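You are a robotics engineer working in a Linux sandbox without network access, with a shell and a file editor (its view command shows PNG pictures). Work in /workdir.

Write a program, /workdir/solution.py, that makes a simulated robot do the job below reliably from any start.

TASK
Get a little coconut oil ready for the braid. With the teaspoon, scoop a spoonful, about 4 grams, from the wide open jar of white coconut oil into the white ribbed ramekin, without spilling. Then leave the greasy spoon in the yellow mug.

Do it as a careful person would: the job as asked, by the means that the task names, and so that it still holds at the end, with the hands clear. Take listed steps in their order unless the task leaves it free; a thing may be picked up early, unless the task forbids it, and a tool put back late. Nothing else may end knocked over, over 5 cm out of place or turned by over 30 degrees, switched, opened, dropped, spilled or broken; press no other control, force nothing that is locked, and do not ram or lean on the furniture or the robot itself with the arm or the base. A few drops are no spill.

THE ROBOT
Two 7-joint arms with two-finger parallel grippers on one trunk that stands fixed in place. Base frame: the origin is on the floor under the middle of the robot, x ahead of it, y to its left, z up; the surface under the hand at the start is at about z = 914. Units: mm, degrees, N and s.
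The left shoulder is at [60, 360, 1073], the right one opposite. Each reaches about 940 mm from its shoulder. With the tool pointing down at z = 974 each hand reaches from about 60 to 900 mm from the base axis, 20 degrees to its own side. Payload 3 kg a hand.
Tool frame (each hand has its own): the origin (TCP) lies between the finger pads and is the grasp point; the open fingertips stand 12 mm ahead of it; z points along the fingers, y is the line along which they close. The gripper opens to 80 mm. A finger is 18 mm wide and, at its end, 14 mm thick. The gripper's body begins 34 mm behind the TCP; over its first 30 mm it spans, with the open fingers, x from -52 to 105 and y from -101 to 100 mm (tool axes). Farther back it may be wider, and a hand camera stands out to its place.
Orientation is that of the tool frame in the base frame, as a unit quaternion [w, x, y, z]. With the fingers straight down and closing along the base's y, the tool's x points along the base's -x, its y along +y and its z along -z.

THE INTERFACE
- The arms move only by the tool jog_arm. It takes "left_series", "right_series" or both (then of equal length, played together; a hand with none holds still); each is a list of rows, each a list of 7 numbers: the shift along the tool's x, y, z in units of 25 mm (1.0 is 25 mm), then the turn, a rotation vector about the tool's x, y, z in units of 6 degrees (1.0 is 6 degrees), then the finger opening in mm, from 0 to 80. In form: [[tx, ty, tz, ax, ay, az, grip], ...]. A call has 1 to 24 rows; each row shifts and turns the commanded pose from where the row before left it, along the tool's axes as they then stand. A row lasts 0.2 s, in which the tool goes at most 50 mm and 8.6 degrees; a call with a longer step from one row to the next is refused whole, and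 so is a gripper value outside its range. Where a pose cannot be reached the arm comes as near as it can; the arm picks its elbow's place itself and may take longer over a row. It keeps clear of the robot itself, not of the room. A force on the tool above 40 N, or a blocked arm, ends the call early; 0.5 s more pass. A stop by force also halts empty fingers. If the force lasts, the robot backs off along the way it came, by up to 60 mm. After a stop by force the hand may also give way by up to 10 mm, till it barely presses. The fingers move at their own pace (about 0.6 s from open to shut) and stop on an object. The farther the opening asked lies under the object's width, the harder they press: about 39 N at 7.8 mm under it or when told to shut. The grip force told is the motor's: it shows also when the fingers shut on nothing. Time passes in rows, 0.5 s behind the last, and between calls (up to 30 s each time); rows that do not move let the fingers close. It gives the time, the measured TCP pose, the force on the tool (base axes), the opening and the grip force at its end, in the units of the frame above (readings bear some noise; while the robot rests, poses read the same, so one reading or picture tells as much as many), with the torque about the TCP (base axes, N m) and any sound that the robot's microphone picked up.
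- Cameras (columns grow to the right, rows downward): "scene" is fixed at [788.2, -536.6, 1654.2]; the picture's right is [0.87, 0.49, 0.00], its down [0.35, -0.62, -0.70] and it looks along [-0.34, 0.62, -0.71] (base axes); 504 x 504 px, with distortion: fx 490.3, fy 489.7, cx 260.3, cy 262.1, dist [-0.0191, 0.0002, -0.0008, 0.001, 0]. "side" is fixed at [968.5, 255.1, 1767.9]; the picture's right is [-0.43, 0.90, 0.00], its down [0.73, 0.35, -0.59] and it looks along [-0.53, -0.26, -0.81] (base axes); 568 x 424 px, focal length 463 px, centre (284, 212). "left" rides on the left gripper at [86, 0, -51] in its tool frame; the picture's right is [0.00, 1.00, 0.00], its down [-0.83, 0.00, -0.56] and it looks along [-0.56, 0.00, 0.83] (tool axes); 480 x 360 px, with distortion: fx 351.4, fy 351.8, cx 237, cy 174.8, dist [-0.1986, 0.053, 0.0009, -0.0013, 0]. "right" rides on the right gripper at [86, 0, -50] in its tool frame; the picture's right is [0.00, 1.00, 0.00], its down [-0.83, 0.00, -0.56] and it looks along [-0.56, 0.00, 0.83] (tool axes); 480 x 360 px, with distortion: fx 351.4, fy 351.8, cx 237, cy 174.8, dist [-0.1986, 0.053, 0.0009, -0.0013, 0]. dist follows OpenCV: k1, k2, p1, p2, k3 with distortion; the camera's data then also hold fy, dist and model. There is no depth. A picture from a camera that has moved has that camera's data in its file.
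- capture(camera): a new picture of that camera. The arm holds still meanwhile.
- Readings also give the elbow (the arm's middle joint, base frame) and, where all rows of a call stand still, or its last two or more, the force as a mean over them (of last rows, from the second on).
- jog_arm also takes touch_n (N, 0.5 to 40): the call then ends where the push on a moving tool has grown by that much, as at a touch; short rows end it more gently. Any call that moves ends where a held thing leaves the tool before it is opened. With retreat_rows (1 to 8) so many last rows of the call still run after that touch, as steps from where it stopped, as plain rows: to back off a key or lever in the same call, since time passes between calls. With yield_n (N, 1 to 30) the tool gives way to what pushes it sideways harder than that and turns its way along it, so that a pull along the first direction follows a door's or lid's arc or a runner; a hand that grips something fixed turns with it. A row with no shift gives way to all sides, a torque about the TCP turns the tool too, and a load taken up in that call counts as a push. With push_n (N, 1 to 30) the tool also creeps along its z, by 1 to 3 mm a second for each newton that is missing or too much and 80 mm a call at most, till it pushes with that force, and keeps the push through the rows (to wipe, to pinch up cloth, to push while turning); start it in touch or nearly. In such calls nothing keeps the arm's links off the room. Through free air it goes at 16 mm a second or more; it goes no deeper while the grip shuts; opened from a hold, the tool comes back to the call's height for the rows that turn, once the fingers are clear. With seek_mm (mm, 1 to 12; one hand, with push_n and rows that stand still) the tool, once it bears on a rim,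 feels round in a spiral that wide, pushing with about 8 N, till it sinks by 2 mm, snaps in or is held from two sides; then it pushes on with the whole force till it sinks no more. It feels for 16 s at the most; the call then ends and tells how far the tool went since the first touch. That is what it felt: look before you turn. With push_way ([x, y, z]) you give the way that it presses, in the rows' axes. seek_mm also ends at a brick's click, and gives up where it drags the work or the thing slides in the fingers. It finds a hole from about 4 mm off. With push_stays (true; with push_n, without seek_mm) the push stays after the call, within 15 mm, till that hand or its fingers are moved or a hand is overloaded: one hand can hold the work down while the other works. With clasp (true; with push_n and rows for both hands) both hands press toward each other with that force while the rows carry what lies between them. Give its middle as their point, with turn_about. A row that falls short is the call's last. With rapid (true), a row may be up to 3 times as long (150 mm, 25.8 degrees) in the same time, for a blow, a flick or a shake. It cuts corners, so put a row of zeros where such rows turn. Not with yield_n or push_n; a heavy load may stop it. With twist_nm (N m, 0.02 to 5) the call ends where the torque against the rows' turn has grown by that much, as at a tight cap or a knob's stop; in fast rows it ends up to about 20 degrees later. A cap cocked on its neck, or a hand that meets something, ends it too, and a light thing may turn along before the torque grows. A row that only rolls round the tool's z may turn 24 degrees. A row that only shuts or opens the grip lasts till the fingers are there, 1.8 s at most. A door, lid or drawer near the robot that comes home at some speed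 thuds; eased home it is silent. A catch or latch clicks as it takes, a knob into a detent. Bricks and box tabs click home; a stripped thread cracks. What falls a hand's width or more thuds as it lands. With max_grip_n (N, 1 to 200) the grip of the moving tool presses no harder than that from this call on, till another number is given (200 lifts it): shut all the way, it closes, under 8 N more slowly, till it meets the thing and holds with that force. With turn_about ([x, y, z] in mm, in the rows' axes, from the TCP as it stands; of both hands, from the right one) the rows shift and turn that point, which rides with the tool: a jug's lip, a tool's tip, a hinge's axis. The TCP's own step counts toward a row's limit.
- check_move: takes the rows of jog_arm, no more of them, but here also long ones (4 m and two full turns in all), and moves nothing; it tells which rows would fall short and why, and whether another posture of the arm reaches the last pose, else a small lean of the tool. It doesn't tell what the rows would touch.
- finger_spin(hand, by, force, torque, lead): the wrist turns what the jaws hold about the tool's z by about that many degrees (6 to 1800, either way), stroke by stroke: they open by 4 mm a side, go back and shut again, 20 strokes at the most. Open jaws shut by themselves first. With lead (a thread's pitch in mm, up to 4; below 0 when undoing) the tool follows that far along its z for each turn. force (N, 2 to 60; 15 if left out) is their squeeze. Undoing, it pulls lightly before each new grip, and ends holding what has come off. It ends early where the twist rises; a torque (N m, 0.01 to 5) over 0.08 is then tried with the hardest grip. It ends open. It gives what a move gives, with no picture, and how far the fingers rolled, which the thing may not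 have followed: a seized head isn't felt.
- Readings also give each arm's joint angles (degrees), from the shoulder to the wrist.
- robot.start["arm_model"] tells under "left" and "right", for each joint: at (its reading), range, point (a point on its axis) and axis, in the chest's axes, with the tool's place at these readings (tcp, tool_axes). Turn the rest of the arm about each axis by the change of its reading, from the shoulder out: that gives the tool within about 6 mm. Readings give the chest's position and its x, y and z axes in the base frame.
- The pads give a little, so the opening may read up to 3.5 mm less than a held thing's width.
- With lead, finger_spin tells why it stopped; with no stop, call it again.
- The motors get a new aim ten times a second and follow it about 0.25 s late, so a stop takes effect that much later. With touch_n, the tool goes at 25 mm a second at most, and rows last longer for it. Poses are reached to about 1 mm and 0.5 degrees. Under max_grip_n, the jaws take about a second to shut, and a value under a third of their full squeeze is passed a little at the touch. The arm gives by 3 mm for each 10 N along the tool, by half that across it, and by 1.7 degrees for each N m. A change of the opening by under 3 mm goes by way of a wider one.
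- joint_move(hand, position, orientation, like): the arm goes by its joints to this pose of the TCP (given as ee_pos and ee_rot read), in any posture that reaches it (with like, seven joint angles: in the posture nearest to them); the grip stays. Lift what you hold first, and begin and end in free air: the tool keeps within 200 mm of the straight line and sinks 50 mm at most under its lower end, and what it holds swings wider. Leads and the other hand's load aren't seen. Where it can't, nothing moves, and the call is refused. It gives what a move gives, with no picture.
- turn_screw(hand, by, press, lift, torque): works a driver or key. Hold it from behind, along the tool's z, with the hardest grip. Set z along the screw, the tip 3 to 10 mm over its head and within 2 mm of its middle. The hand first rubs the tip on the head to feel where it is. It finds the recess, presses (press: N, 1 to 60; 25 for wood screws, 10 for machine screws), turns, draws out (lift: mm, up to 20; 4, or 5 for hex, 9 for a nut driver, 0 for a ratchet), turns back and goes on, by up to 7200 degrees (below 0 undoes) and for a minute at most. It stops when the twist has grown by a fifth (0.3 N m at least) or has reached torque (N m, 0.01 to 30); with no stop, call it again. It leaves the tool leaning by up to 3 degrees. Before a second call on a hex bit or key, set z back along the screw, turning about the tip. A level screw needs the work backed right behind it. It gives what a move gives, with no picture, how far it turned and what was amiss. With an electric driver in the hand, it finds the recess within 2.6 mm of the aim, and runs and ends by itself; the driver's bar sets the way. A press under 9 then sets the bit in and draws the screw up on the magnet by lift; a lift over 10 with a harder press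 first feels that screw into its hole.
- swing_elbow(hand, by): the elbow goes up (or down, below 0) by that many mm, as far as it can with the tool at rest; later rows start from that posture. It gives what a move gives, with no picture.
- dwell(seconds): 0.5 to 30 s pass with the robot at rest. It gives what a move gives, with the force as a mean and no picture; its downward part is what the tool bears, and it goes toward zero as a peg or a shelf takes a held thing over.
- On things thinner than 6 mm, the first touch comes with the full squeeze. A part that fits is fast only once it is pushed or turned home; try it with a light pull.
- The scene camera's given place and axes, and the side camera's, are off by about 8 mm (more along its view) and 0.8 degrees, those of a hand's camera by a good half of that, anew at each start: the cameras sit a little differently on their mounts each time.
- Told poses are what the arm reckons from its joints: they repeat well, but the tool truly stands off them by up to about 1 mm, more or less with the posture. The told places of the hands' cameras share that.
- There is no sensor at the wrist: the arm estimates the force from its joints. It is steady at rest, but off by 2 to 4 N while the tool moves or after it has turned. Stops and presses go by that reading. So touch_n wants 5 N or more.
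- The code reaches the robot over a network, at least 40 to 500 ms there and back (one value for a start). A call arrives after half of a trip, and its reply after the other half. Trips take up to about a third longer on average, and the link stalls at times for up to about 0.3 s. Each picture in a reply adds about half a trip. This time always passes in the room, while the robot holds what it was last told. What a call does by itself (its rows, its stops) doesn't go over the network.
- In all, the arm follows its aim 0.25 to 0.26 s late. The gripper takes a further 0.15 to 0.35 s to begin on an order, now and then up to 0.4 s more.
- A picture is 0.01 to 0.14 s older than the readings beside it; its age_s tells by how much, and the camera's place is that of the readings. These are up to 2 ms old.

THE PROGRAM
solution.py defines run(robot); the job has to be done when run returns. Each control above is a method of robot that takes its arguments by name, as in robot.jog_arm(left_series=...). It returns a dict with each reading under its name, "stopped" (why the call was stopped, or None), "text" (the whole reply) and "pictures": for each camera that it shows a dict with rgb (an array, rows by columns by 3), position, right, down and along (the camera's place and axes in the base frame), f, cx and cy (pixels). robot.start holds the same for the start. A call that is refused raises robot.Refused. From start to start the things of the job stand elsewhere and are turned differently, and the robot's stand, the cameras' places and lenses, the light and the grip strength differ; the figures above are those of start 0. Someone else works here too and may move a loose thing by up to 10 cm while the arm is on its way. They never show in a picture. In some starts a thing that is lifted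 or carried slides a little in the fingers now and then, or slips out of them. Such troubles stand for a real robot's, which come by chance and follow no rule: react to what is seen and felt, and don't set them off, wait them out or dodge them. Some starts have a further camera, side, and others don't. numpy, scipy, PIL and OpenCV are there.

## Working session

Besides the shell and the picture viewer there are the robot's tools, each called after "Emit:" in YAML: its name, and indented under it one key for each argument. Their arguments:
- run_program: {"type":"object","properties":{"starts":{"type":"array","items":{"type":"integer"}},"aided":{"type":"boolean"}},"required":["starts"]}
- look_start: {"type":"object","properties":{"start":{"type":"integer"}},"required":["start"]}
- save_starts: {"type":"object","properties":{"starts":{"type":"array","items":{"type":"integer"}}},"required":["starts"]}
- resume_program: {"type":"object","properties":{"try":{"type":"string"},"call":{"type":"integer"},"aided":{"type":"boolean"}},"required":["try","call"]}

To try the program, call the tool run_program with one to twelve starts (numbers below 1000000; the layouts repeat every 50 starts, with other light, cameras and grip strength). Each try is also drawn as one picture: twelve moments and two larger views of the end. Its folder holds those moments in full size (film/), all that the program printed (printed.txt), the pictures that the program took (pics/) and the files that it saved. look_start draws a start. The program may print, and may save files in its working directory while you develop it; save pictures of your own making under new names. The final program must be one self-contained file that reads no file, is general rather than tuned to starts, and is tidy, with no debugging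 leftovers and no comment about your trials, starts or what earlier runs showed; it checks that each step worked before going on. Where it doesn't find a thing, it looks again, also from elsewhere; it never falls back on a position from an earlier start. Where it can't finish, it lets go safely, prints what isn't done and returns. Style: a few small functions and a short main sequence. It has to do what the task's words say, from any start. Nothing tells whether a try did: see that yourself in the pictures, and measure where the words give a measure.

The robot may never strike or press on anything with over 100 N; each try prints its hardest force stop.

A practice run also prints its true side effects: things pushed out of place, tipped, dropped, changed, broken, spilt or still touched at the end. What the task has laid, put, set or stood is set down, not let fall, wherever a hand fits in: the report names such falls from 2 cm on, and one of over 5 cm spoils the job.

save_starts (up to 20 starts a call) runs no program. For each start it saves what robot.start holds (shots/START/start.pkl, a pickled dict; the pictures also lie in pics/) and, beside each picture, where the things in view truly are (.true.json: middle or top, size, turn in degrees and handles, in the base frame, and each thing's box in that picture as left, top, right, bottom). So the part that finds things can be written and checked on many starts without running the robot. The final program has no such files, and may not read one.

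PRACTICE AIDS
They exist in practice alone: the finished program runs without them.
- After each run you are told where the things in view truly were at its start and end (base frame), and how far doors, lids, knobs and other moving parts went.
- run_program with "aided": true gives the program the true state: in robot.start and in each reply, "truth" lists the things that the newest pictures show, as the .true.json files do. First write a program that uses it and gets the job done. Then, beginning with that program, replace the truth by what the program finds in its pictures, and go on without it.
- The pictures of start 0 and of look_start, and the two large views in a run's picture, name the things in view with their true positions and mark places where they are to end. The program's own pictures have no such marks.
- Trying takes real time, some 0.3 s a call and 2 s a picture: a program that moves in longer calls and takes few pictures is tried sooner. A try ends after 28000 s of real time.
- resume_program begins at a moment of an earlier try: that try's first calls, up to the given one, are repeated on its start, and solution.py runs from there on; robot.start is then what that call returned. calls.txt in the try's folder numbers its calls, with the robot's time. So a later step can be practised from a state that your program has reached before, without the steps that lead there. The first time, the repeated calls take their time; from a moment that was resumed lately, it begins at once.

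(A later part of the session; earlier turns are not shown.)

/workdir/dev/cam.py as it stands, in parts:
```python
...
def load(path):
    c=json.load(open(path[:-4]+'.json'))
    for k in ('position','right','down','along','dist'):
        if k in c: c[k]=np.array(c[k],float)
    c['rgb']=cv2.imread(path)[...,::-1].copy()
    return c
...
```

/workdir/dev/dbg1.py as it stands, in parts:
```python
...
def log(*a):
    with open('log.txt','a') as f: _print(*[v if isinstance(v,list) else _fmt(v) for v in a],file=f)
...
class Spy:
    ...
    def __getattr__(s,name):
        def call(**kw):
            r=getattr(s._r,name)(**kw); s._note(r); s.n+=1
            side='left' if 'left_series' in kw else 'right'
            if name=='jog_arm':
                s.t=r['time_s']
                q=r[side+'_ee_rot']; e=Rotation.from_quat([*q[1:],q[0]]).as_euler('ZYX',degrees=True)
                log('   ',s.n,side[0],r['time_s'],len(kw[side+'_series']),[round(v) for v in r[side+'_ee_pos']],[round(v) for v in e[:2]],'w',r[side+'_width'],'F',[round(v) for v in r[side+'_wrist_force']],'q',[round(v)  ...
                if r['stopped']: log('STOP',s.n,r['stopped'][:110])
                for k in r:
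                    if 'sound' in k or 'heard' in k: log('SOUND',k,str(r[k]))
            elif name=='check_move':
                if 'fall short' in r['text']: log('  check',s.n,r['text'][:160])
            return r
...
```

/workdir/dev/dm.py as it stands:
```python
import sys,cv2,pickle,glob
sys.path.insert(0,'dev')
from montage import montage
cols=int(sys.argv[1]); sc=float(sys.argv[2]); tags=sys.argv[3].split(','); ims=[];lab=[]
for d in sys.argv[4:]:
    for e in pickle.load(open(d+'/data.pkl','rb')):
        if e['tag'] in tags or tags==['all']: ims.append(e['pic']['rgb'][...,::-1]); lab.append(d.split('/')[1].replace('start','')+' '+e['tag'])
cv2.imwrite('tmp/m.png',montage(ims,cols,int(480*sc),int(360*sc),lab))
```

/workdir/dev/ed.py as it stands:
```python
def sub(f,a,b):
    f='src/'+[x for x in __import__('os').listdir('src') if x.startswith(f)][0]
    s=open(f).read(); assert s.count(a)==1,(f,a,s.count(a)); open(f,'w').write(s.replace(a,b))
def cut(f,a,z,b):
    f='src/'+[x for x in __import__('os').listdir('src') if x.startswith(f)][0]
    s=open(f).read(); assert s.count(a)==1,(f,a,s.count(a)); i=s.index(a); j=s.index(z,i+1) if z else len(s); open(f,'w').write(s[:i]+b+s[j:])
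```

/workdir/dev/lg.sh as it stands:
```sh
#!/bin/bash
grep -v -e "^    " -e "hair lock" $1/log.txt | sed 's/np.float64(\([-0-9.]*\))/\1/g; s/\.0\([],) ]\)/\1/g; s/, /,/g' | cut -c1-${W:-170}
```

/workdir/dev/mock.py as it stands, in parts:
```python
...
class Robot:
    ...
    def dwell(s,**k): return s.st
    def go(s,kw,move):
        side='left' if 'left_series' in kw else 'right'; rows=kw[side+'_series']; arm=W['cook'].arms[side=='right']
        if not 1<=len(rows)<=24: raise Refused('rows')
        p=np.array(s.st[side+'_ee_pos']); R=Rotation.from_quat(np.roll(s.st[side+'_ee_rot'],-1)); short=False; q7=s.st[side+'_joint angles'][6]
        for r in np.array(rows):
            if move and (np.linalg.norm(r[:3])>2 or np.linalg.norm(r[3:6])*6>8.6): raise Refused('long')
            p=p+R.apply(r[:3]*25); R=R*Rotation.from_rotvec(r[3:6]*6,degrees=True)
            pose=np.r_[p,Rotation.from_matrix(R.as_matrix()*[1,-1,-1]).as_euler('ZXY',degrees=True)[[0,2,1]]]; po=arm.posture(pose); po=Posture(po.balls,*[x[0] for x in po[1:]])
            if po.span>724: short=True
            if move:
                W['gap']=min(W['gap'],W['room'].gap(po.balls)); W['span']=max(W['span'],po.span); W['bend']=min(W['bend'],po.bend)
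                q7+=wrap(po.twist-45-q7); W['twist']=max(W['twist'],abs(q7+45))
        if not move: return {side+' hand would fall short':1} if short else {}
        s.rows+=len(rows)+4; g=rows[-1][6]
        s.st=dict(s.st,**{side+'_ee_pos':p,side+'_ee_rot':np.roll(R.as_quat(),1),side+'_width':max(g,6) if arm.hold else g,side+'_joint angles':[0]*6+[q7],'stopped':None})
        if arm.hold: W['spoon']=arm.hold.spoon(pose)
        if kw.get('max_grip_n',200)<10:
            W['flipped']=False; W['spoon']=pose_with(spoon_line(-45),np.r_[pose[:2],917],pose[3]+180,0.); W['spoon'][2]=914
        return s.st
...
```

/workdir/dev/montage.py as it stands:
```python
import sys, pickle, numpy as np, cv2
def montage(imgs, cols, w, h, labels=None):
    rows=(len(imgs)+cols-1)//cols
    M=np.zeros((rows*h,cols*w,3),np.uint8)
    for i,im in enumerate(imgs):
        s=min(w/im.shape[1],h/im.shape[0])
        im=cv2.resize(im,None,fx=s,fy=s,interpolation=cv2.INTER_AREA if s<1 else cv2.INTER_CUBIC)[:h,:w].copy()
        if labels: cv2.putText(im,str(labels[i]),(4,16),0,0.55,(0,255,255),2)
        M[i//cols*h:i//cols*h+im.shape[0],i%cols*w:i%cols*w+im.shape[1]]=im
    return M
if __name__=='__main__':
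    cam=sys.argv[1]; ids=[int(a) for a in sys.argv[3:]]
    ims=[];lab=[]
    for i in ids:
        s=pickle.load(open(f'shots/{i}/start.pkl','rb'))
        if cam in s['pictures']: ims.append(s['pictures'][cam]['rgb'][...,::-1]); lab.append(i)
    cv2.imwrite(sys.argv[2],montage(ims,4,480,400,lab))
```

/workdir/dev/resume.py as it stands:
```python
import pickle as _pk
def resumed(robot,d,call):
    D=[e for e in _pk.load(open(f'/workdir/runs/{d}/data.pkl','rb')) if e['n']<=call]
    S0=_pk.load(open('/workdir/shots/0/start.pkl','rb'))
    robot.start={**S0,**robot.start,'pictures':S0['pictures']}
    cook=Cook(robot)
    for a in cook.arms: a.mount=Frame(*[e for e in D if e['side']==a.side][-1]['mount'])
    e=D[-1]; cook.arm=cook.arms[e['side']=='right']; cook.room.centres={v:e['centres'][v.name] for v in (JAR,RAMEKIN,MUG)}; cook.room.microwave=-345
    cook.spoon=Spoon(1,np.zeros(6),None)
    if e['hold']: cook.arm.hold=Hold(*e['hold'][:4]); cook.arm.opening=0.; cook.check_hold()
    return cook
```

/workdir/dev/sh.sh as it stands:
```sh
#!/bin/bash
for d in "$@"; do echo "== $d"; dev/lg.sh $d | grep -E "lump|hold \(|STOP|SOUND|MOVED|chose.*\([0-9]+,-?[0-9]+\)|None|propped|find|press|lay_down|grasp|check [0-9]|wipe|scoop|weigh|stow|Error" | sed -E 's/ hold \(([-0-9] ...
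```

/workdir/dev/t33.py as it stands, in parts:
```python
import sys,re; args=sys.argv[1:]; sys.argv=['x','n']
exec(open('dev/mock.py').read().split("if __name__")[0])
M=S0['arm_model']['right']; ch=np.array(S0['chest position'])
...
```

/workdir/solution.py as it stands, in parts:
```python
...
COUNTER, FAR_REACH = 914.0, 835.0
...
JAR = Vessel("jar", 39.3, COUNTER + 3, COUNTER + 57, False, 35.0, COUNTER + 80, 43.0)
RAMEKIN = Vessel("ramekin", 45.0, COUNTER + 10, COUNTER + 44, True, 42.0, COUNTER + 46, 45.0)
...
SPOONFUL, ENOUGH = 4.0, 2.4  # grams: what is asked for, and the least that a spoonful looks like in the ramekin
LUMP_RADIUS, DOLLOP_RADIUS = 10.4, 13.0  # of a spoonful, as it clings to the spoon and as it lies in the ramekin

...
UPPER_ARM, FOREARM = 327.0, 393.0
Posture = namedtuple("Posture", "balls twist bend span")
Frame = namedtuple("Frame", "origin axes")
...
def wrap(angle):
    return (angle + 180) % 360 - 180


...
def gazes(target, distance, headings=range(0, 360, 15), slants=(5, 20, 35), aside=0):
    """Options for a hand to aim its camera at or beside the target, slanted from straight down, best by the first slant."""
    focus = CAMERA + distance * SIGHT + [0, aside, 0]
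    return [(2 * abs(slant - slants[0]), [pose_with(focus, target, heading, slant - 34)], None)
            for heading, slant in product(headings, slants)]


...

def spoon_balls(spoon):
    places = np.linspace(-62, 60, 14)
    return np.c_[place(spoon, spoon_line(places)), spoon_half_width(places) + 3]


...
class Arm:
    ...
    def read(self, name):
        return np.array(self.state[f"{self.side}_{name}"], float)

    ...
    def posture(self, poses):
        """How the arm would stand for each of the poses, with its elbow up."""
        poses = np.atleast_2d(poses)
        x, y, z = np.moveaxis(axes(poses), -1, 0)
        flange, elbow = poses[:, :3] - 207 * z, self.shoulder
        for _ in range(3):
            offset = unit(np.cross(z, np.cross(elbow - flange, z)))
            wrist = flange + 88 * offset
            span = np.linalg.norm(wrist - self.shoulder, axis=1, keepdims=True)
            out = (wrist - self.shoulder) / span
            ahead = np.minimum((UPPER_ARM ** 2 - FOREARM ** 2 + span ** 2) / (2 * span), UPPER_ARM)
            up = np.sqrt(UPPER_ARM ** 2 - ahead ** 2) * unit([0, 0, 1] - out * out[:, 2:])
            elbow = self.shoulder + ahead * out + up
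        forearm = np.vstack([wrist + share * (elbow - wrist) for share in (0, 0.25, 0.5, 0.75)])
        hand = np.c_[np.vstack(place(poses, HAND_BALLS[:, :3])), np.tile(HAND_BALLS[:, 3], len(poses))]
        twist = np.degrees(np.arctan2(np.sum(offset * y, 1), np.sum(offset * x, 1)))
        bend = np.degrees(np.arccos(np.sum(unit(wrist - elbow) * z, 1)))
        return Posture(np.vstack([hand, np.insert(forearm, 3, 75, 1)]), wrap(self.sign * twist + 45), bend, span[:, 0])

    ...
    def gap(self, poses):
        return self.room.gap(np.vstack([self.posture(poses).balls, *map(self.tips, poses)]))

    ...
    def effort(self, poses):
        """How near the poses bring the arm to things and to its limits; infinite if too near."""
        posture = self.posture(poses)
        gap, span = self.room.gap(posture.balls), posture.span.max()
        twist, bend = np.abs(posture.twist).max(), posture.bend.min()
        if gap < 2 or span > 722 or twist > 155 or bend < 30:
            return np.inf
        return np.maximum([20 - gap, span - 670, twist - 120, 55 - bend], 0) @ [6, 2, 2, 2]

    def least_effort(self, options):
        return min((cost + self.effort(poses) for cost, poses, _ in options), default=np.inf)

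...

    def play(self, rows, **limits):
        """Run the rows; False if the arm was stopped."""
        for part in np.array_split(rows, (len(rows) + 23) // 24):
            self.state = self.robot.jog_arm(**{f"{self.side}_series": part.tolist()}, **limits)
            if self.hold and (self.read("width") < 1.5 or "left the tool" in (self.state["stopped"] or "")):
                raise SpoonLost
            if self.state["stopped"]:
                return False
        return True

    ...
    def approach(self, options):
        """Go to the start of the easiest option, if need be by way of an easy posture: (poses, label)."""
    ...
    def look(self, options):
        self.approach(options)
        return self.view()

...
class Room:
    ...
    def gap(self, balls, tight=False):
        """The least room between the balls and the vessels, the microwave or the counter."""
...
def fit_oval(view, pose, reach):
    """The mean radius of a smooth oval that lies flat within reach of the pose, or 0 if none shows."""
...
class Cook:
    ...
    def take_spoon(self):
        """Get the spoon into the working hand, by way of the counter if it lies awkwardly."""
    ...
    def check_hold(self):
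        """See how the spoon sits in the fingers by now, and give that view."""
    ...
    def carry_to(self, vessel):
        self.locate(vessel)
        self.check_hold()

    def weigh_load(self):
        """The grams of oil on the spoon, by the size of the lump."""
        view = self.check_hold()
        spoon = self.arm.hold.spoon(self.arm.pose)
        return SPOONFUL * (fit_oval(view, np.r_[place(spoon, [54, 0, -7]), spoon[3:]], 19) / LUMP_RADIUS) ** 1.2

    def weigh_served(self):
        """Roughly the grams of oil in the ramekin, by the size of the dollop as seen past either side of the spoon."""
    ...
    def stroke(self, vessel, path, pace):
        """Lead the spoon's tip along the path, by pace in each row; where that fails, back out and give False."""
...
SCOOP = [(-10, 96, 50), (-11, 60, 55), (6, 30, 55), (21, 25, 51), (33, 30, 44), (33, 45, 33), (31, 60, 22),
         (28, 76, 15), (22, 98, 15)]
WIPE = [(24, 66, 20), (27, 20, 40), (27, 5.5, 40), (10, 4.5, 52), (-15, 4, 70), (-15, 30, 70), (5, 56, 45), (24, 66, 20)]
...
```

View /workdir/tmp/m.png

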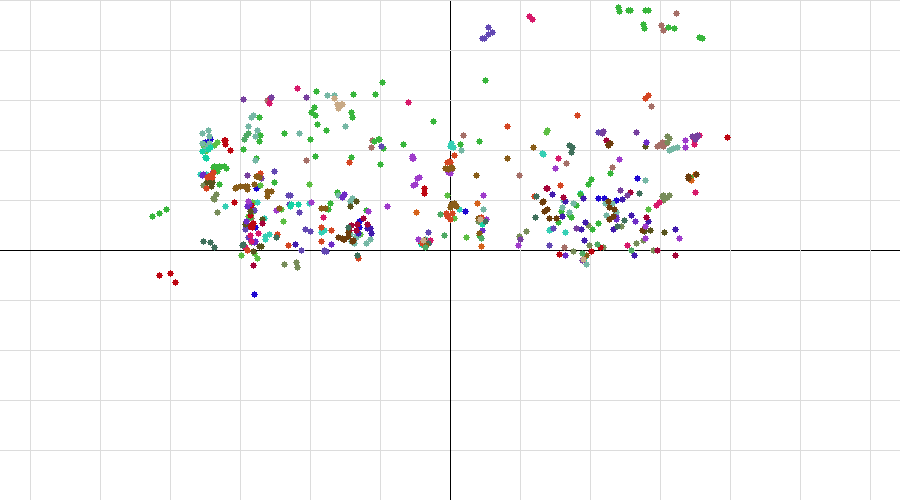

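```bash
cd /workdir && python - <<'E'
exec(open('dev/ed.py').read())
sub('a','"balls twist bend span"','"balls twist bend span elbow"')
sub('c','''        return Posture(np.vstack([hand, np.insert(forearm, 3, 75, 1)]), wrap(self.sign * twist + 45), bend, span[:, 0])''','''        balls = np.vstack([hand, np.insert(forearm, 3, 75, 1)])
        return Posture(balls, wrap(self.sign * twist + 45), bend, span[:, 0], elbow)''')
sub('c','''    def play(self, rows, **limits):''','''    def keep_elbow_up(self):
        """The elbow drifts outward as the hand moves, which would bring the forearm to the microwave."""
        if self.sign * (self.read("elbow") - self.posture(self.pose).elbow[0])[1] > 30:
            self.state = self.robot.swing_elbow(hand=self.side, by=150)

    def play(self, rows, **limits):''')
sub('c','''(len(rows) + 23) // 24):
''','''(len(rows) + 23) // 24):
            self.keep_elbow_up()
''')
s=open('dev/dbg1.py').read()
s=s.replace("            elif name=='check_move':","            elif name=='swing_elbow': log('    swing',s.n,r['time_s'],r[kw['hand']+'_elbow'],r[kw['hand']+'_ee_pos'],r['stopped'],r['text'][:90].replace('\\n',' '))\n            elif name=='check_move':")
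s=s.replace("'F',[round(v) for v in r[side+'_wrist_force']],","'F',[round(v) for v in r[side+'_wrist_force']],'e',round(r[side+'_elbow'][1]),")
open('dev/dbg1.py','w').write(s)
E
cat > dev/e15.py <<'E'
import os
def pick():
    for k in range(99):
        try: os.mkdir(f'/workdir/tmp/pick/{k}'); return k
        except FileExistsError: pass
LOW=[(24, 66, 20), (27, 20, 40), (27, 5.5, 40), (14, 4.5, 47), (-3, 4, 56), (-3, 30, 56), (10, 56, 40), (24, 66, 20)]
V=[[(10,4.5,0,WIPE),(10,2,0,WIPE),(10,2,3,WIPE),(10,4.5,3,WIPE),(10,1.2,3,WIPE),(0.5,2,0,WIPE)],
   [(10,2,0,LOW),(10,2,3,LOW),(10,1.2,0,LOW),(0.5,2,0,LOW),(10,4.5,0,LOW),(0.5,4.5,0,LOW)]]
def serve_oil(cook):
    cook.take_spoon(); arm=cook.arm; c=cook.room.centres; r0=c[RAMEKIN]
    for (dw,pace,dz,path),spot in zip(V[pick()],[(640,-130),(650,-50),(640,30),(570,40),(500,40),(570,110)]):
        c[RAMEKIN]=r0
        cook.carry_to(JAR); cook.stroke(JAR,SCOOP,4.33); arm.robot.dwell(seconds=dw); cook.weigh_load()
        log('> wipe',dw,pace,dz,path is LOW)
        c[RAMEKIN]=np.array(spot,float); arm.approach(gazes([*spot,RAMEKIN.top],160)); cook.weigh_load()
        cook.stroke(RAMEKIN,np.add(path,(0,dz-6.5,0)),pace); cook.weigh_load()
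        fl=np.r_[spot,COUNTER+1.5,0,0,0]; TAG.append('check_hold'); fit_oval(arm.look(gazes(fl[:3],200,aside=-60)),fl,32); TAG.pop()
    c[RAMEKIN]=r0
def stow_spoon(cook): pass
E
rm -rf tmp/pick; mkdir -p tmp/pick; cat src/*.py dev/e15.py dev/dbg1.py > solution.py
```

```text
(no output)
```

Emit:
run_program:
  starts: [68,118]
  aided: true

```text
start 68: the program ran to its end; ended at 414 s after 197 calls; force stops 0; side effects: spilled 23 ml or g; spoon is still touched; something was spilt; picture: runs/035_start68/film.png
truly, at the start (base frame, mm): teaspoon middle [560.0, 379.0, 921.0], turned 62.0 degrees; coconut oil jar middle [541.0, -70.0, 954.0], turned -61.0 degrees; oil dish middle [778.0, -130.0, 937.0], turned 34.0 degrees; mug middle [656.0, -274.0, 961.0], turned 144.0 degrees; potato key middle [524.0, -398.0, 1092.0], slid to -0.0 (shut 0.0, open 2.0); pizza key middle [503.0, -398.0, 1092.0], slid to -0.0 (shut 0.0, open 2.0); popcorn key middle [545.0, -398.0, 1092.0], slid to -0.0 (shut 0.0, open 2.0); plate key middle [524.0, -398.0, 1078.0], slid to -0.0 (shut 0.0, open 2.0); veg key middle [503.0, -398.0, 1078.0], slid to -0.0 (shut 0.0, open 2.0); drink key middle [545.0, -398.0, 1078.0], slid to -0.0 (shut 0.0, open 2.0); soften key middle [524.0, -398.0, 1064.0], slid to -0.0 (shut 0.0, open 2.0); melt key middle [502.0, -398.0, 1064.0], slid to -0.0 (shut 0.0, open 2.0); reheat key middle [545.0, -398.0, 1064.0], slid to -0.0 (shut 0.0, open 2.0); thirty second key middle [524.0, -398.0, 1050.0], slid to -0.0 (shut 0.0, open 2.0); one minute key middle [502.0, -398.0, 1050.0], slid to -0.0 (shut 0.0, open 2.0); ten second key middle [545.0, -398.0, 1050.0], slid to -0.0 (shut 0.0, open 2.0)
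truly, at the end (base frame, mm): teaspoon middle [319.0, -402.0, 1287.0], turned 180.0 degrees; coconut oil jar middle [541.0, -70.0, 954.0], turned -61.0 degrees; oil dish middle [778.0, -130.0, 937.0], turned 34.0 degrees; mug middle [656.0, -274.0, 961.0], turned 144.0 degrees; stop key middle [544.0, -398.0, 985.0], slid to -0.0 (shut 0.0, open 2.0); door release button middle [523.0, -396.0, 956.0], slid to -0.0 (shut 0.0, open 5.0); harbour picture middle [413.0, -787.0, 1355.0], turned 180.0 degrees; microwave middle [709.0, -569.0, 1049.0], turned 180.0 degrees
truly, parts that move: potato key slides from 0 (shut) to 2 (open) mm: -0 at the start, -0 to -0 on the way, -0 at the end; pizza key slides from 0 (shut) to 2 (open) mm: -0 at the start, -0 to -0 on the way, -0 at the end; popcorn key slides from 0 (shut) to 2 (open) mm: -0 at the start, -0 to -0 on the way, -0 at the end; plate key slides from 0 (shut) to 2 (open) mm: -0 at the start, -0 to -0 on the way, -0 at the end; veg key slides from 0 (shut) to 2 (open) mm: -0 at the start, -0 to -0 on the way, -0 at the end; drink key slides from 0 (shut) to 2 (open) mm: -0 at the start, -0 to -0 on the way, -0 at the end; soften key slides from 0 (shut) to 2 (open) mm: -0 at the start, -0 to -0 on the way, -0 at the end; melt key slides from 0 (shut) to 2 (open) mm: -0 at the start, -0 to -0 on the way, -0 at the end

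start 118: the program ran to its end; ended at 380 s after 170 calls; force stops 0; side effects: spilled 18 ml or g; spoon is still touched; something was spilt; picture: runs/035_start118/film.png
truly, at the start (base frame, mm): teaspoon middle [560.0, 379.0, 921.0], turned 62.0 degrees; coconut oil jar middle [541.0, -70.0, 954.0], turned -61.0 degrees; oil dish middle [778.0, -130.0, 937.0], turned 34.0 degrees; mug middle [656.0, -274.0, 961.0], turned 144.0 degrees; popcorn key middle [545.0, -398.0, 1092.0], slid to -0.0 (shut 0.0, open 2.0); potato key middle [524.0, -398.0, 1092.0], slid to -0.0 (shut 0.0, open 2.0); drink key middle [545.0, -398.0, 1078.0], slid to -0.0 (shut 0.0, open 2.0); pizza key middle [503.0, -398.0, 1092.0], slid to -0.0 (shut 0.0, open 2.0); plate key middle [524.0, -398.0, 1078.0], slid to -0.0 (shut 0.0, open 2.0); reheat key middle [545.0, -398.0, 1064.0], slid to -0.0 (shut 0.0, open 2.0); veg key middle [503.0, -398.0, 1078.0], slid to -0.0 (shut 0.0, open 2.0); soften key middle [524.0, -398.0, 1064.0], slid to -0.0 (shut 0.0, open 2.0); ten second key middle [545.0, -398.0, 1050.0], slid to -0.0 (shut 0.0, open 2.0); melt key middle [502.0, -398.0, 1064.0], slid to -0.0 (shut 0.0, open 2.0); thirty second key middle [524.0, -398.0, 1050.0], slid to -0.0 (shut 0.0, open 2.0); one minute key middle [502.0, -398.0, 1050.0], slid to -0.0 (shut 0.0, open 2.0)
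truly, at the end (base frame, mm): teaspoon middle [319.0, -401.0, 1288.0], turned -180.0 degrees; coconut oil jar middle [541.0, -70.0, 954.0], turned -61.0 degrees; oil dish middle [778.0, -130.0, 937.0], turned 34.0 degrees; mug middle [656.0, -274.0, 961.0], turned 144.0 degrees; pizza key middle [503.0, -398.0, 1092.0], slid to -0.0 (shut 0.0, open 2.0); veg key middle [503.0, -398.0, 1078.0], slid to -0.0 (shut 0.0, open 2.0); potato key middle [524.0, -398.0, 1092.0], slid to -0.0 (shut 0.0, open 2.0); melt key middle [502.0, -398.0, 1064.0], slid to -0.0 (shut 0.0, open 2.0); plate key middle [524.0, -398.0, 1078.0], slid to -0.0 (shut 0.0, open 2.0); popcorn key middle [545.0, -398.0, 1092.0], slid to -0.0 (shut 0.0, open 2.0); one minute key middle [502.0, -398.0, 1050.0], slid to -0.0 (shut 0.0, open 2.0); soften key middle [524.0, -398.0, 1064.0], slid to -0.0 (shut 0.0, open 2.0); drink key middle [545.0, -398.0, 1078.0], slid to -0.0 (shut 0.0, open 2.0); thirty second key middle [524.0, -398.0, 1050.0], slid to -0.0 (shut 0.0, open 2.0); reheat key middle [545.0, -398.0, 1064.0], slid to -0.0 (shut 0.0, open 2.0); ten second key middle [545.0, -398.0, 1050.0], slid to -0.0 (shut 0.0, open 2.0)
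truly, parts that move: popcorn key slides from 0 (shut) to 2 (open) mm: -0 at the start, -0 to -0 on the way, -0 at the end; potato key slides from 0 (shut) to 2 (open) mm: -0 at the start, -0 to -0 on the way, -0 at the end; drink key slides from 0 (shut) to 2 (open) mm: -0 at the start, -0 to -0 on the way, -0 at the end; pizza key slides from 0 (shut) to 2 (open) mm: -0 at the start, -0 to -0 on the way, -0 at the end; plate key slides from 0 (shut) to 2 (open) mm: -0 at the start, -0 to -0 on the way, -0 at the end; reheat key slides from 0 (shut) to 2 (open) mm: -0 at the start, -0 to -0 on the way, -0 at the end; veg key slides from 0 (shut) to 2 (open) mm: -0 at the start, -0 to -0 on the way, -0 at the end; soften key slides from 0 (shut) to 2 (open) mm: -0 at the start, -0 to -0 on the way, -0 at the end
```

```bash
cd /workdir; dev/sh.sh runs/035*; grep -c swing runs/035*/log.txt; grep -B1 -A1 swing runs/035_start68/log.txt | cut -c1-170| head -24; cat > dev/dw.py <<'E'
import sys,cv2,pickle
sys.path.insert(0,'dev')
from montage import montage
ims=[];lab=[]
for d in sys.argv[1:]:
    E=[e for e in pickle.load(open(d+'/data.pkl','rb')) if e['tag']=='check_hold']
    for i,e in enumerate(E):
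        if i%5>=2: x=20 if i%5==4 else 160; y=70 if i%5==4 else 10; ims.append(e['pic']['rgb'][y:y+220,x:x+170,::-1]); lab.append(d[-3:]+f" t{i//5} {e['n']}")
cv2.imwrite('tmp/m.png',montage(ims,9,170,220,lab))
E
python dev/dw.py runs/035_start68 runs/035_start118
```

```text
== runs/035_start118
S0.93 |grasp right@21 h-13/34 (330,0)e0 h-13/37 L10.95(0.61) |wipe 10 2 0 True h-12/33 L10.36(0.54) (330,0)e0 h-12/29 L0(0.3) L16.1(0.56) h-13/31 (320,0)e0 h-13/33 L9.77(0.71) |wipe 10 2 3 True h-12/29 L8.9(0.44) (340,0)e0 h-13/28 L0(0.27) L11.77(0.62) h-13/29 (330,0)e0 h-13/33 L11.77(0.68) |wipe 10 1.2 0 True h-12/28 L11.34(0.45) (300,0)e0 h-12/23 L0(0.21) L13.75(0.44) h-13/25 (300,0)e0 h-12/25 L10.05(0.56) |wipe 0.5 2 0 True h-12/21 L8.61(0.51) (300,0)e22 h-12/19 L8.41(0.72) L0(0.15) h-13/20 (300,0)e0 h-11/21 L7.81(0.71) |wipe 10 4.5 0 True h-12/17 L7.22(0.53) (330,0)e56 h-12/14 L0(0.25) L12.88(0.47) h-12/15 (330,0)e20 h-11/19 L12.15(0.62) |wipe 0.5 4.5 0 True h-12/13 L10.4(0.65) (330,0)e82 h-12/12 L9.86(0.57) L10.29(0.47) |stow_spoon@168 
== runs/035_start68
S0.89 |grasp right@21 h-13/34 (330,0)e0 h-13/37 L13.56(0.57) |wipe 10 4.5 0 False h-12/33 L11.92(0.42) (330,0)e0 h-12/29 L0(0.29) L14.85(0.49) h-13/30 (310,0)e0 h-12/29 L11.79(0.56) |wipe 10 2 0 False h-12/26 L11(0.46) (330,0)e31 h-12/22 L0(0.26) L13.83(0.65) h-12/23 (330,0)e0 h-12/26 L11.03(0.68) |wipe 10 2 3 False h-12/22 L9.81(0.64) (320,0)e53 h-13/22 L0(0.24) L11.96(0.54) h-13/22 (320,0)e0 h-12/22 L10.7(0.69) |wipe 10 4.5 3 False   check 115 right hand would fall short: row 4 (row 4: joint h-12/18 L9.95(0.67) (330,0)e74 STOP 123 stopped in row 21 (right hand): the arm was blocked h-12/20 L0(0.22) L12.87(0.44) h-12/19 (330,0)e0 h-12/21 L11.07(0.66) |wipe 10 1.2 3 False h-12/18 L11.01(0.63) (330,0)e76 h-12/19 L0(0.25)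 L14.04(0.48) h-12/19 (330,0)e0 h-12/21 L11.73(0.57) |wipe 0.5 2 0 False h-12/18 L11.28(0.66) (330,0)e77 h-12/12 L0(0.21) L13.66(0.53) |stow_spoon@195 
runs/035_start118/log.txt:2
runs/035_start68/log.txt:27
    11 l 13.0 7 [329, 399, 1299] [180, 0] w 79.9 F [1, -1, 0] e 348 q [-5, -48, -2, 126, -2, 101, -6]
    swing 13 13.9 [-116.1, -380.0, 1346.9] [329.8, -399.7, 1300.3] None time_s: 13.9 left_ee_pos: [328.9, 398.8, 1299.4] left_ee_rot: [0.003, 0.003, 1.0, 0.003] l
    14 r 16.9 11 [481, -137, 1285] [145, -24] w 79.9 F [1, -4, -1] e -337 q [4, -5, 14, 92, 21, 107, 56]
--
 refit 0.94 [561.5, 379.7, 914.0, 421.4, 0.0, 0.0] true [560.0, 379.0, 921.0] yaw 62.0 tilt 0
    swing 26 44.0 [240.1, -122.2, 1207.0] [553.7, 364.7, 1030.6] None time_s: 44.0 left_ee_pos: [329.4, 399.1, 1299.6] left_ee_rot: [0.003, -0.002, 1.0, 0.002] 
    27 r 45.5 4 [554, 364, 949] [61, -35] w 24.1 F [-4, 2, 0] e -114 q [50, 57, 8, 62, -4, 27, -185]
--
 chose right (330.0, 0) effort 0.0
    swing 82 161.4 [133.1, -350.0, 1390.9] [508.0, -51.6, 1068.1] None time_s: 161.4 left_ee_pos: [329.5, 398.9, 1299.6] left_ee_rot: [0.003, -0.002, 1.0, 0.002]
    83 r 163.6 8 [490, -41, 1081] [-30, 27] w 5.9 F [-2, -2, 2] e -396 q [136, -23, -99, 111, 2, 76, -112]
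    swing 84 164.9 [180.0, -347.0, 1377.0] [489.8, -41.9, 1081.3] None time_s: 164.9 left_ee_pos: [329.4, 399.1, 1299.6] left_ee_rot: [0.003, -0.002, 1.0, 0.002]
    85 r 169.5 20 [519, -60, 1010] [-30, 27] w 5.9 F [-2, -2, 1] e -389 q [147, -26, -114, 112, 0, 70, -117]
    swing 86 170.8 [217.9, -346.0, 1358.0] [518.6, -58.7, 1010.2] None time_s: 170.8 left_ee_pos: [329.4, 399.1, 1299.6] left_ee_rot: [0.003, -0.002, 1.0, 0.002]
    87 r 175.2 19 [491, -43, 1042] [-30, -9] w 5.9 F [0, -1, -2] e -289 q [144, 6, -107, 126, -2, 52, -111]
--
    108 r 222.7 8 [494, -28, 1082] [-40, 27] w 5.9 F [-2, -2, 0] e -378 q [137, -18, -102, 112, 9, 71, -108]
    swing 109 223.7 [182.9, -358.0, 1375.0] [494.9, -29.1, 1081.4] None time_s: 223.7 left_ee_pos: [329.3, 399.0, 1299.6] left_ee_rot: [0.003, -0.002, 1.0, 0.002]
    110 r 228.2 20 [520, -50, 1010] [-40, 28] w 5.9 F [-3, -1, 2] e -382 q [147, -23, -115, 115, 6, 64, -112]
    swing 111 229.2 [220.8, -365.9, 1357.1] [519.8, -50.1, 1010.5] None time_s: 229.2 left_ee_pos: [329.3, 398.9, 1299.6] left_ee_rot: [0.003, -0.002, 1.0, 0.002]
    112 r 233.6 19 [496, -30, 1041] [-40, -8] w 5.9 F [-1, -2, -1] e -326 q [140, -5, -99, 122, -16, 56, -90]
--
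 chose right (330.0, 0) effort 74.43
    swing 120 250.2 [320.0, -351.0, 1270.2] [537.3, 58.1, 1034.0] None time_s: 250.2 left_ee_pos: [329.4, 399.0, 1299.5] left_ee_rot: [0.003, -0.002, 1.0, 0.002]
```

View /workdir/tmp/m.png

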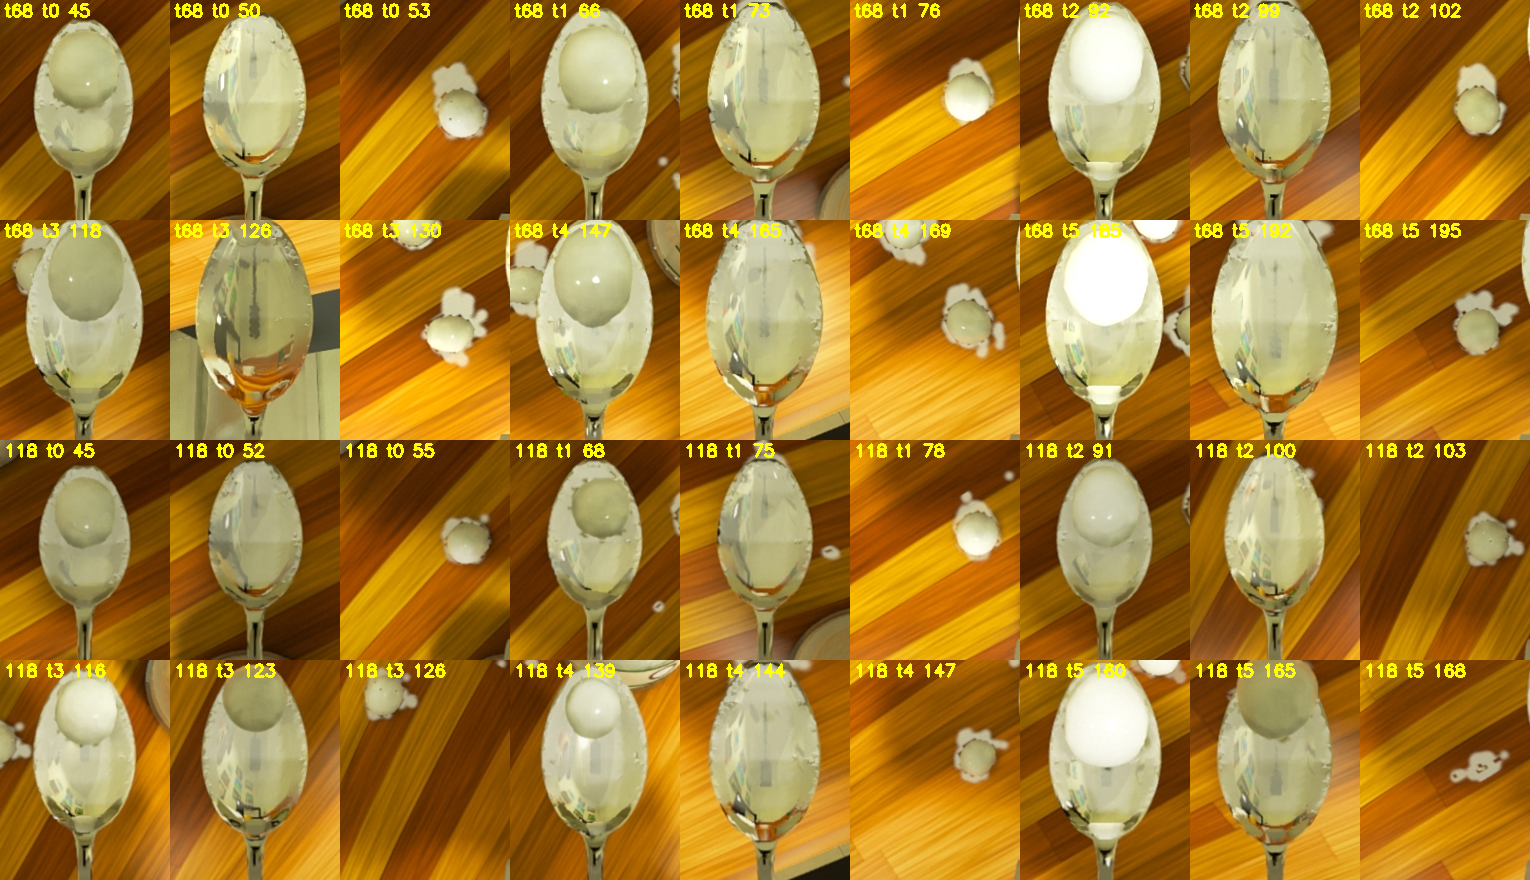

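```bash
cd /workdir && grep -E "^    |STOP|check [0-9]" runs/035_start68/log.txt | sed -E 's/ w [0-9.]+ F \[[^]]*\]//; s/None time_s.*//; s/, /,/g' | awk '{n=$1; if($1=="swing"||$1=="STOP"||$1=="check") n=$2; if((n>=22&&n<=87)||(n>=112&&n<=126)) print}' | cut -c1-140
```

```text
    23 r 38.9 14 [488,150,1149] [-38,-25] e -225 q [28,24,37,80,-39,87,-74]
    24 r 42.1 13 [553,365,1030] [62,-35] e -157 q [29,63,52,56,-52,44,-168]
    swing 26 44.0 [240.1,-122.2,1207.0] [553.7,364.7,1030.6] 
    27 r 45.5 4 [554,364,949] [61,-35] e -114 q [50,57,8,62,-4,27,-185]
    29 r 47.2 5 [553,364,931] [62,-35] e -110 q [51,58,6,62,-1,25,-187]
    30 r 48.4 1 [553,364,931] [62,-35] e -110 q [51,58,6,62,-1,25,-187]
    31 r 49.2 1 [553,364,950] [62,-35] e -113 q [51,56,7,62,-2,27,-187]
    33 r 53.3 17 [508,152,1009] [16,-32] e -193 q [84,20,-36,115,-18,23,-128]
    34 r 57.3 17 [505,-49,1069] [-30,-29] e -340 q [94,-7,-51,127,-41,55,-84]
    38 r 60.1 6 [489,-41,1082] [-30,15] e -302 q [94,3,-62,114,16,72,-125]
    39 r 64.7 20 [517,-57,1012] [-30,16] e -235 q [89,17,-63,115,30,69,-139]
    40 r 69.1 19 [490,-41,1041] [-30,-20] e -260 q [142,14,-103,130,-7,47,-106]
    44 r 84.0 13 [614,-105,1034] [-45,-29] e -193 q [96,25,-71,116,-6,46,-102]
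    47 r 87.0 5 [592,-102,1010] [-30,-13] e -239 q [87,16,-62,120,4,45,-125]
    48 r 91.8 21 [606,-110,993] [-30,31] e -224 q [50,32,-41,92,39,91,-150]
    49 r 96.3 20 [591,-102,1010] [-30,-13] e -248 q [83,14,-57,120,0,45,-123]
    52 r 100.0 11 [575,-150,1030] [-45,-29] e -308 q [90,2,-62,127,-34,48,-84]
    55 r 103.0 8 [516,-45,1067] [-45,-29] e -294 q [95,2,-53,120,-32,61,-76]
    59 r 106.2 7 [501,-22,1082] [-50,20] e -296 q [85,4,-54,114,24,68,-110]
    60 r 110.8 20 [522,-48,1011] [-50,20] e -253 q [82,13,-56,117,34,65,-122]
    61 r 115.2 19 [501,-23,1041] [-50,-16] e -263 q [107,8,-67,120,-10,58,-85]
    65 r 129.4 10 [625,-24,1034] [-45,-29] e -160 q [88,32,-59,103,-2,53,-100]
    68 r 132.7 6 [602,-24,1009] [-30,-6] e -204 q [74,24,-46,105,13,55,-126]
    69 r 137.8 23 [621,-32,989] [-30,14] e -200 q [58,32,-38,92,31,74,-139]
    70 r 143.0 23 [618,-31,991] [-30,36] e -213 q [44,40,-31,77,44,97,-142]
    71 r 148.2 23 [614,-30,1025] [-30,37] e -221 q [43,38,-30,75,42,100,-140]
    72 r 153.4 23 [603,-23,1012] [-30,-6] e -206 q [73,23,-44,105,13,55,-126]
    75 r 156.4 6 [592,-84,1029] [-29,-29] e -249 q [93,13,-63,123,-22,40,-102]
    78 r 159.2 8 [508,-51,1068] [-30,-29] e -350 q [106,-9,-63,127,-44,57,-82]
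    swing 82 161.4 [133.1,-350.0,1390.9] [508.0,-51.6,1068.1] 
    83 r 163.6 8 [490,-41,1081] [-30,27] e -396 q [136,-23,-99,111,2,76,-112]
    swing 84 164.9 [180.0,-347.0,1377.0] [489.8,-41.9,1081.3] 
    85 r 169.5 20 [519,-60,1010] [-30,27] e -389 q [147,-26,-114,112,0,70,-117]
    swing 86 170.8 [217.9,-346.0,1358.0] [518.6,-58.7,1010.2] 
    87 r 175.2 19 [491,-43,1042] [-30,-9] e -289 q [144,6,-107,126,-2,52,-111]
    112 r 233.6 19 [496,-30,1041] [-40,-8] e -326 q [140,-5,-99,122,-16,56,-90]
  check 115 right hand would fall short: row 4 (row 4: joint 1 at its end (1 is at the shoulder); short by 24.0 mm and 5.0 degrees; another 
    117 r 247.7 8 [537,59,1034] [-30,-29] e -351 q [164,-50,-95,105,-79,88,-65]
    swing 120 250.2 [320.0,-351.0,1270.2] [537.3,58.1,1034.0] 
    121 r 251.6 4 [524,66,1013] [-30,1] e -382 q [160,-63,-91,99,-62,85,-73]
    swing 122 252.9 [301.1,-349.9,1293.2] [524.1,66.1,1012.7] 
    123 r 257.7 21 [540,59,992] [-30,42] e -385 q [160,-64,-104,88,-20,80,-96]
STOP 123 stopped in row 21 (right hand): the arm was blocked (forearm on something outside); the commanded pose is now 
    swing 124 258.8 [344.9,-365.0,1232.2] [539.2,58.3,991.6] 
    125 r 262.4 15 [540,58,1062] [-30,42] e -362 q [163,-51,-110,84,-6,84,-101]
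```

```bash
cd /workdir && python - <<'E'
exec(open('dev/ed.py').read())
sub('a','"balls twist bend span elbow"','"hand elbow wrist twist bend span"')
sub('a','10.4, 13.0','11.3, 13.3')
sub('b','def spoon_balls','''def forearm_balls(elbow, wrist):
    return np.insert(np.vstack(np.linspace(wrist, elbow, 4, endpoint=False)), 3, 75, 1)


def spoon_balls''')
sub('c','''        forearm = np.vstack([wrist + share * (elbow - wrist) for share in (0, 0.25, 0.5, 0.75)])
''','')
sub('c','''        balls = np.vstack([hand, np.insert(forearm, 3, 75, 1)])
        return Posture(balls, wrap(self.sign * twist + 45), bend, span[:, 0], elbow)''','''        return Posture(hand, elbow, wrist, wrap(self.sign * twist + 45), bend, span[:, 0])''')
sub('c','''        return self.room.gap(np.vstack([self.posture(poses).balls, *map(self.tips, poses)]))''','''        posture = self.posture(poses)
        return self.room.gap(np.vstack([posture.hand, forearm_balls(posture.elbow, posture.wrist), *map(self.tips, poses)]))''')
cut('c','        gap, span = self.room.gap(posture.balls)','    def least_effort','''        hand, forearm = self.room.gap(posture.hand), self.room.gap(forearm_balls(posture.elbow, posture.wrist))
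        span, twist, bend = posture.span.max(), np.abs(posture.twist).max(), posture.bend.min()
        if min(hand, forearm) < 2 or span > 722 or twist > 155 or bend < 30:
            return np.inf
        return np.maximum([20 - hand, 70 - forearm, span - 670, twist - 120, 55 - bend], 0) @ [6, 2, 2, 2, 2]

''')
cut('c','    def keep_elbow_up','    def play','''    def keep_elbow_up(self):
        """The elbow drifts aside as the hand moves; raise it before a far-reaching forearm meets the microwave."""
        upright, elbow = self.posture(self.pose), self.read("elbow")
        if elbow[0] > 210 and elbow[1] < upright.elbow[0, 1] - 20 and self.room.gap(forearm_balls(elbow, upright.wrist)) < 90:
            self.state = self.robot.swing_elbow(hand=self.side, by=100)

''')
s=open('dev/mock.py').read()
s=s.replace("po=Posture(po.balls,*[x[0] for x in po[1:]])","po=Posture(po.hand,*[x[0] for x in po[1:]])").replace("W['room'].gap(po.balls))","W['room'].gap(po.hand)); W['fore']=min(W.get('fore',999),W['room'].gap(forearm_balls(po.elbow,po.wrist)))").replace("'stopped':None}","'stopped':None,side+'_elbow':po.elbow}").replace("span {W","fore {W['fore']:.0f} span {W")
open('dev/mock.py','w').write(s)
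E
python dev/mock.py n $(seq 0 19) | grep -v "^[AT]"
cat > dev/e14.py <<'E'
def run(robot):
    cook=resumed(robot,'034_start102',108); arm=cook.arm
    cook.stroke(RAMEKIN,[(24,66,20),(5,56,45),(0,38,68)],4.5); cook.check_hold()
    for _ in range(2): robot.dwell(seconds=2); cook.check_hold()
    cook.stroke(RAMEKIN,[(0,38,68),(5,56,45),(24,66,20)],4.5); cook.check_hold()
    cook.stroke(RAMEKIN,WIPE,2); cook.check_hold(); cook.weigh_served()
E
cat src/*.py dev/resume.py dev/e14.py dev/dbg1.py > solution.py
```

```text
0 gL lL gR  right gap 9 fore 59 span 690 twist 120 bend 53 t 108
1 gL lL gR  right gap 9 fore 83 span 670 twist 106 bend 57 t 105
2 gR lR gR  right gap 9 fore 39 span 689 twist 122 bend 45 t 95
3 gL lL gR  right gap 9 fore 45 span 691 twist 126 bend 58 t 114
4 gL lL gR  right gap 9 fore 83 span 690 twist 106 bend 55 t 104
5 gR lR gR  right gap 4 fore 25 span 678 twist 106 bend 63 t 92
6 gL lL gR  right gap 9 fore 54 span 675 twist 138 bend 54 t 112
7 gR lR gR  right gap 9 fore 29 span 691 twist 144 bend 56 t 107
8 gL lL gR  right gap 9 fore 69 span 690 twist 122 bend 56 t 107
9 gR  right gap 9 fore 72 span 690 twist 106 bend 40 t 87
10 gR lR gR  right gap 9 fore 70 span 690 twist 115 bend 55 t 101
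11 gR  right gap 9 fore 33 span 709 twist 143 bend 49 t 97
12 gL lL gR  right gap 9 fore 73 span 719 twist 129 bend 56 t 112
13 gL lL gR  right gap 9 fore 53 span 670 twist 118 bend 55 t 105
14 gL lL gR  right gap 9 fore 81 span 670 twist 106 bend 60 t 103
15 gR  right gap 9 fore 47 span 690 twist 140 bend 41 t 82
16 gL lL gR  right gap 9 fore 59 span 690 twist 122 bend 58 t 111
17 gR lR gR  right gap 9 fore 37 span 718 twist 122 bend 57 t 111
18 gR  right gap 9 fore 45 span 691 twist 145 bend 30 t 95
19 gL lL gR  right gap 9 fore 73 span 670 twist 119 bend 53 t 108
```

Emit:
resume_program:
  try: "034_start102"
  call: 108
  aided: true

```text
start 102: the program ran to its end; ended at 202 s after 28 calls; force stops 0; side effects: spoon is still touched; picture: runs/036_start102/film.png
truly, at the start (base frame, mm): teaspoon middle [467.0, 276.0, 921.0], turned 50.0 degrees; coconut oil jar middle [645.0, 59.0, 954.0], turned 109.0 degrees; oil dish middle [628.0, -73.0, 937.0], turned 137.0 degrees; mug middle [654.0, -219.0, 961.0], turned -63.0 degrees; popcorn key middle [545.0, -348.0, 1092.0], slid to -0.0 (shut 0.0, open 2.0); potato key middle [524.0, -348.0, 1092.0], slid to -0.0 (shut 0.0, open 2.0); drink key middle [545.0, -348.0, 1078.0], slid to -0.0 (shut 0.0, open 2.0); pizza key middle [503.0, -348.0, 1092.0], slid to -0.0 (shut 0.0, open 2.0); plate key middle [524.0, -348.0, 1078.0], slid to -0.0 (shut 0.0, open 2.0); reheat key middle [545.0, -348.0, 1064.0], slid to -0.0 (shut 0.0, open 2.0); veg key middle [503.0, -348.0, 1078.0], slid to -0.0 (shut 0.0, open 2.0); soften key middle [524.0, -348.0, 1064.0], slid to -0.0 (shut 0.0, open 2.0); ten second key middle [545.0, -348.0, 1050.0], slid to -0.0 (shut 0.0, open 2.0); melt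 key middle [502.0, -348.0, 1064.0], slid to -0.0 (shut 0.0, open 2.0); thirty second key middle [524.0, -348.0, 1050.0], slid to -0.0 (shut 0.0, open 2.0); one minute key middle [502.0, -348.0, 1050.0], slid to -0.0 (shut 0.0, open 2.0)
truly, at the end (base frame, mm): teaspoon middle [573.0, -111.0, 1025.0], turned -30.0 degrees; coconut oil jar middle [645.0, 59.0, 954.0], turned 109.0 degrees; oil dish middle [628.0, -73.0, 937.0], turned 137.0 degrees; mug middle [654.0, -219.0, 961.0], turned -63.0 degrees; ten second key middle [545.0, -348.0, 1050.0], slid to -0.0 (shut 0.0, open 2.0); reheat key middle [545.0, -348.0, 1064.0], slid to -0.0 (shut 0.0, open 2.0); thirty second key middle [524.0, -348.0, 1050.0], slid to -0.0 (shut 0.0, open 2.0); drink key middle [545.0, -348.0, 1078.0], slid to -0.0 (shut 0.0, open 2.0); soften key middle [524.0, -348.0, 1064.0], slid to -0.0 (shut 0.0, open 2.0); popcorn key middle [545.0, -348.0, 1092.0], slid to -0.0 (shut 0.0, open 2.0); plate key middle [524.0, -348.0, 1078.0], slid to -0.0 (shut 0.0, open 2.0); one minute key middle [502.0, -348.0, 1050.0], slid to -0.0 (shut 0.0, open 2.0); potato key middle [524.0, -348.0, 1092.0], slid to -0.0 (shut 0.0, open 2.0); melt key middle [502.0, -348.0, 1064.0], slid to -0.0 (shut 0.0, open 2.0); veg key middle [503.0, -348.0, 1078.0], slid to -0.0 (shut 0.0, open 2.0); start key middle [502.0, -348.0, 985.0], slid to -0.0 (shut 0.0, open 2.0)
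truly, parts that move: popcorn key slides from 0 (shut) to 2 (open) mm: -0 at the start, -0 to -0 on the way, -0 at the end; potato key slides from 0 (shut) to 2 (open) mm: -0 at the start, -0 to -0 on the way, -0 at the end; drink key slides from 0 (shut) to 2 (open) mm: -0 at the start, -0 to -0 on the way, -0 at the end; pizza key slides from 0 (shut) to 2 (open) mm: -0 at the start, -0 to -0 on the way, -0 at the end; plate key slides from 0 (shut) to 2 (open) mm: -0 at the start, -0 to -0 on the way, -0 at the end; reheat key slides from 0 (shut) to 2 (open) mm: -0 at the start, -0 to -0 on the way, -0 at the end; veg key slides from 0 (shut) to 2 (open) mm: -0 at the start, -0 to -0 on the way, -0 at the end; soften key slides from 0 (shut) to 2 (open) mm: -0 at the start, -0 to -0 on the way, -0 at the end
```

```bash
cd /workdir; dev/sh.sh runs/036*; python dev/dm.py 4 0.8 check_hold,weigh_served runs/036*
```

```text
== runs/036_start102
h-5/35 (340,0)e7 h-1/40 h-1/39 h-1/39 (330,0)e0 h-1/38 (330,0)e97 h-0/34 |weigh_served@25 L11.95(0.56) 
```

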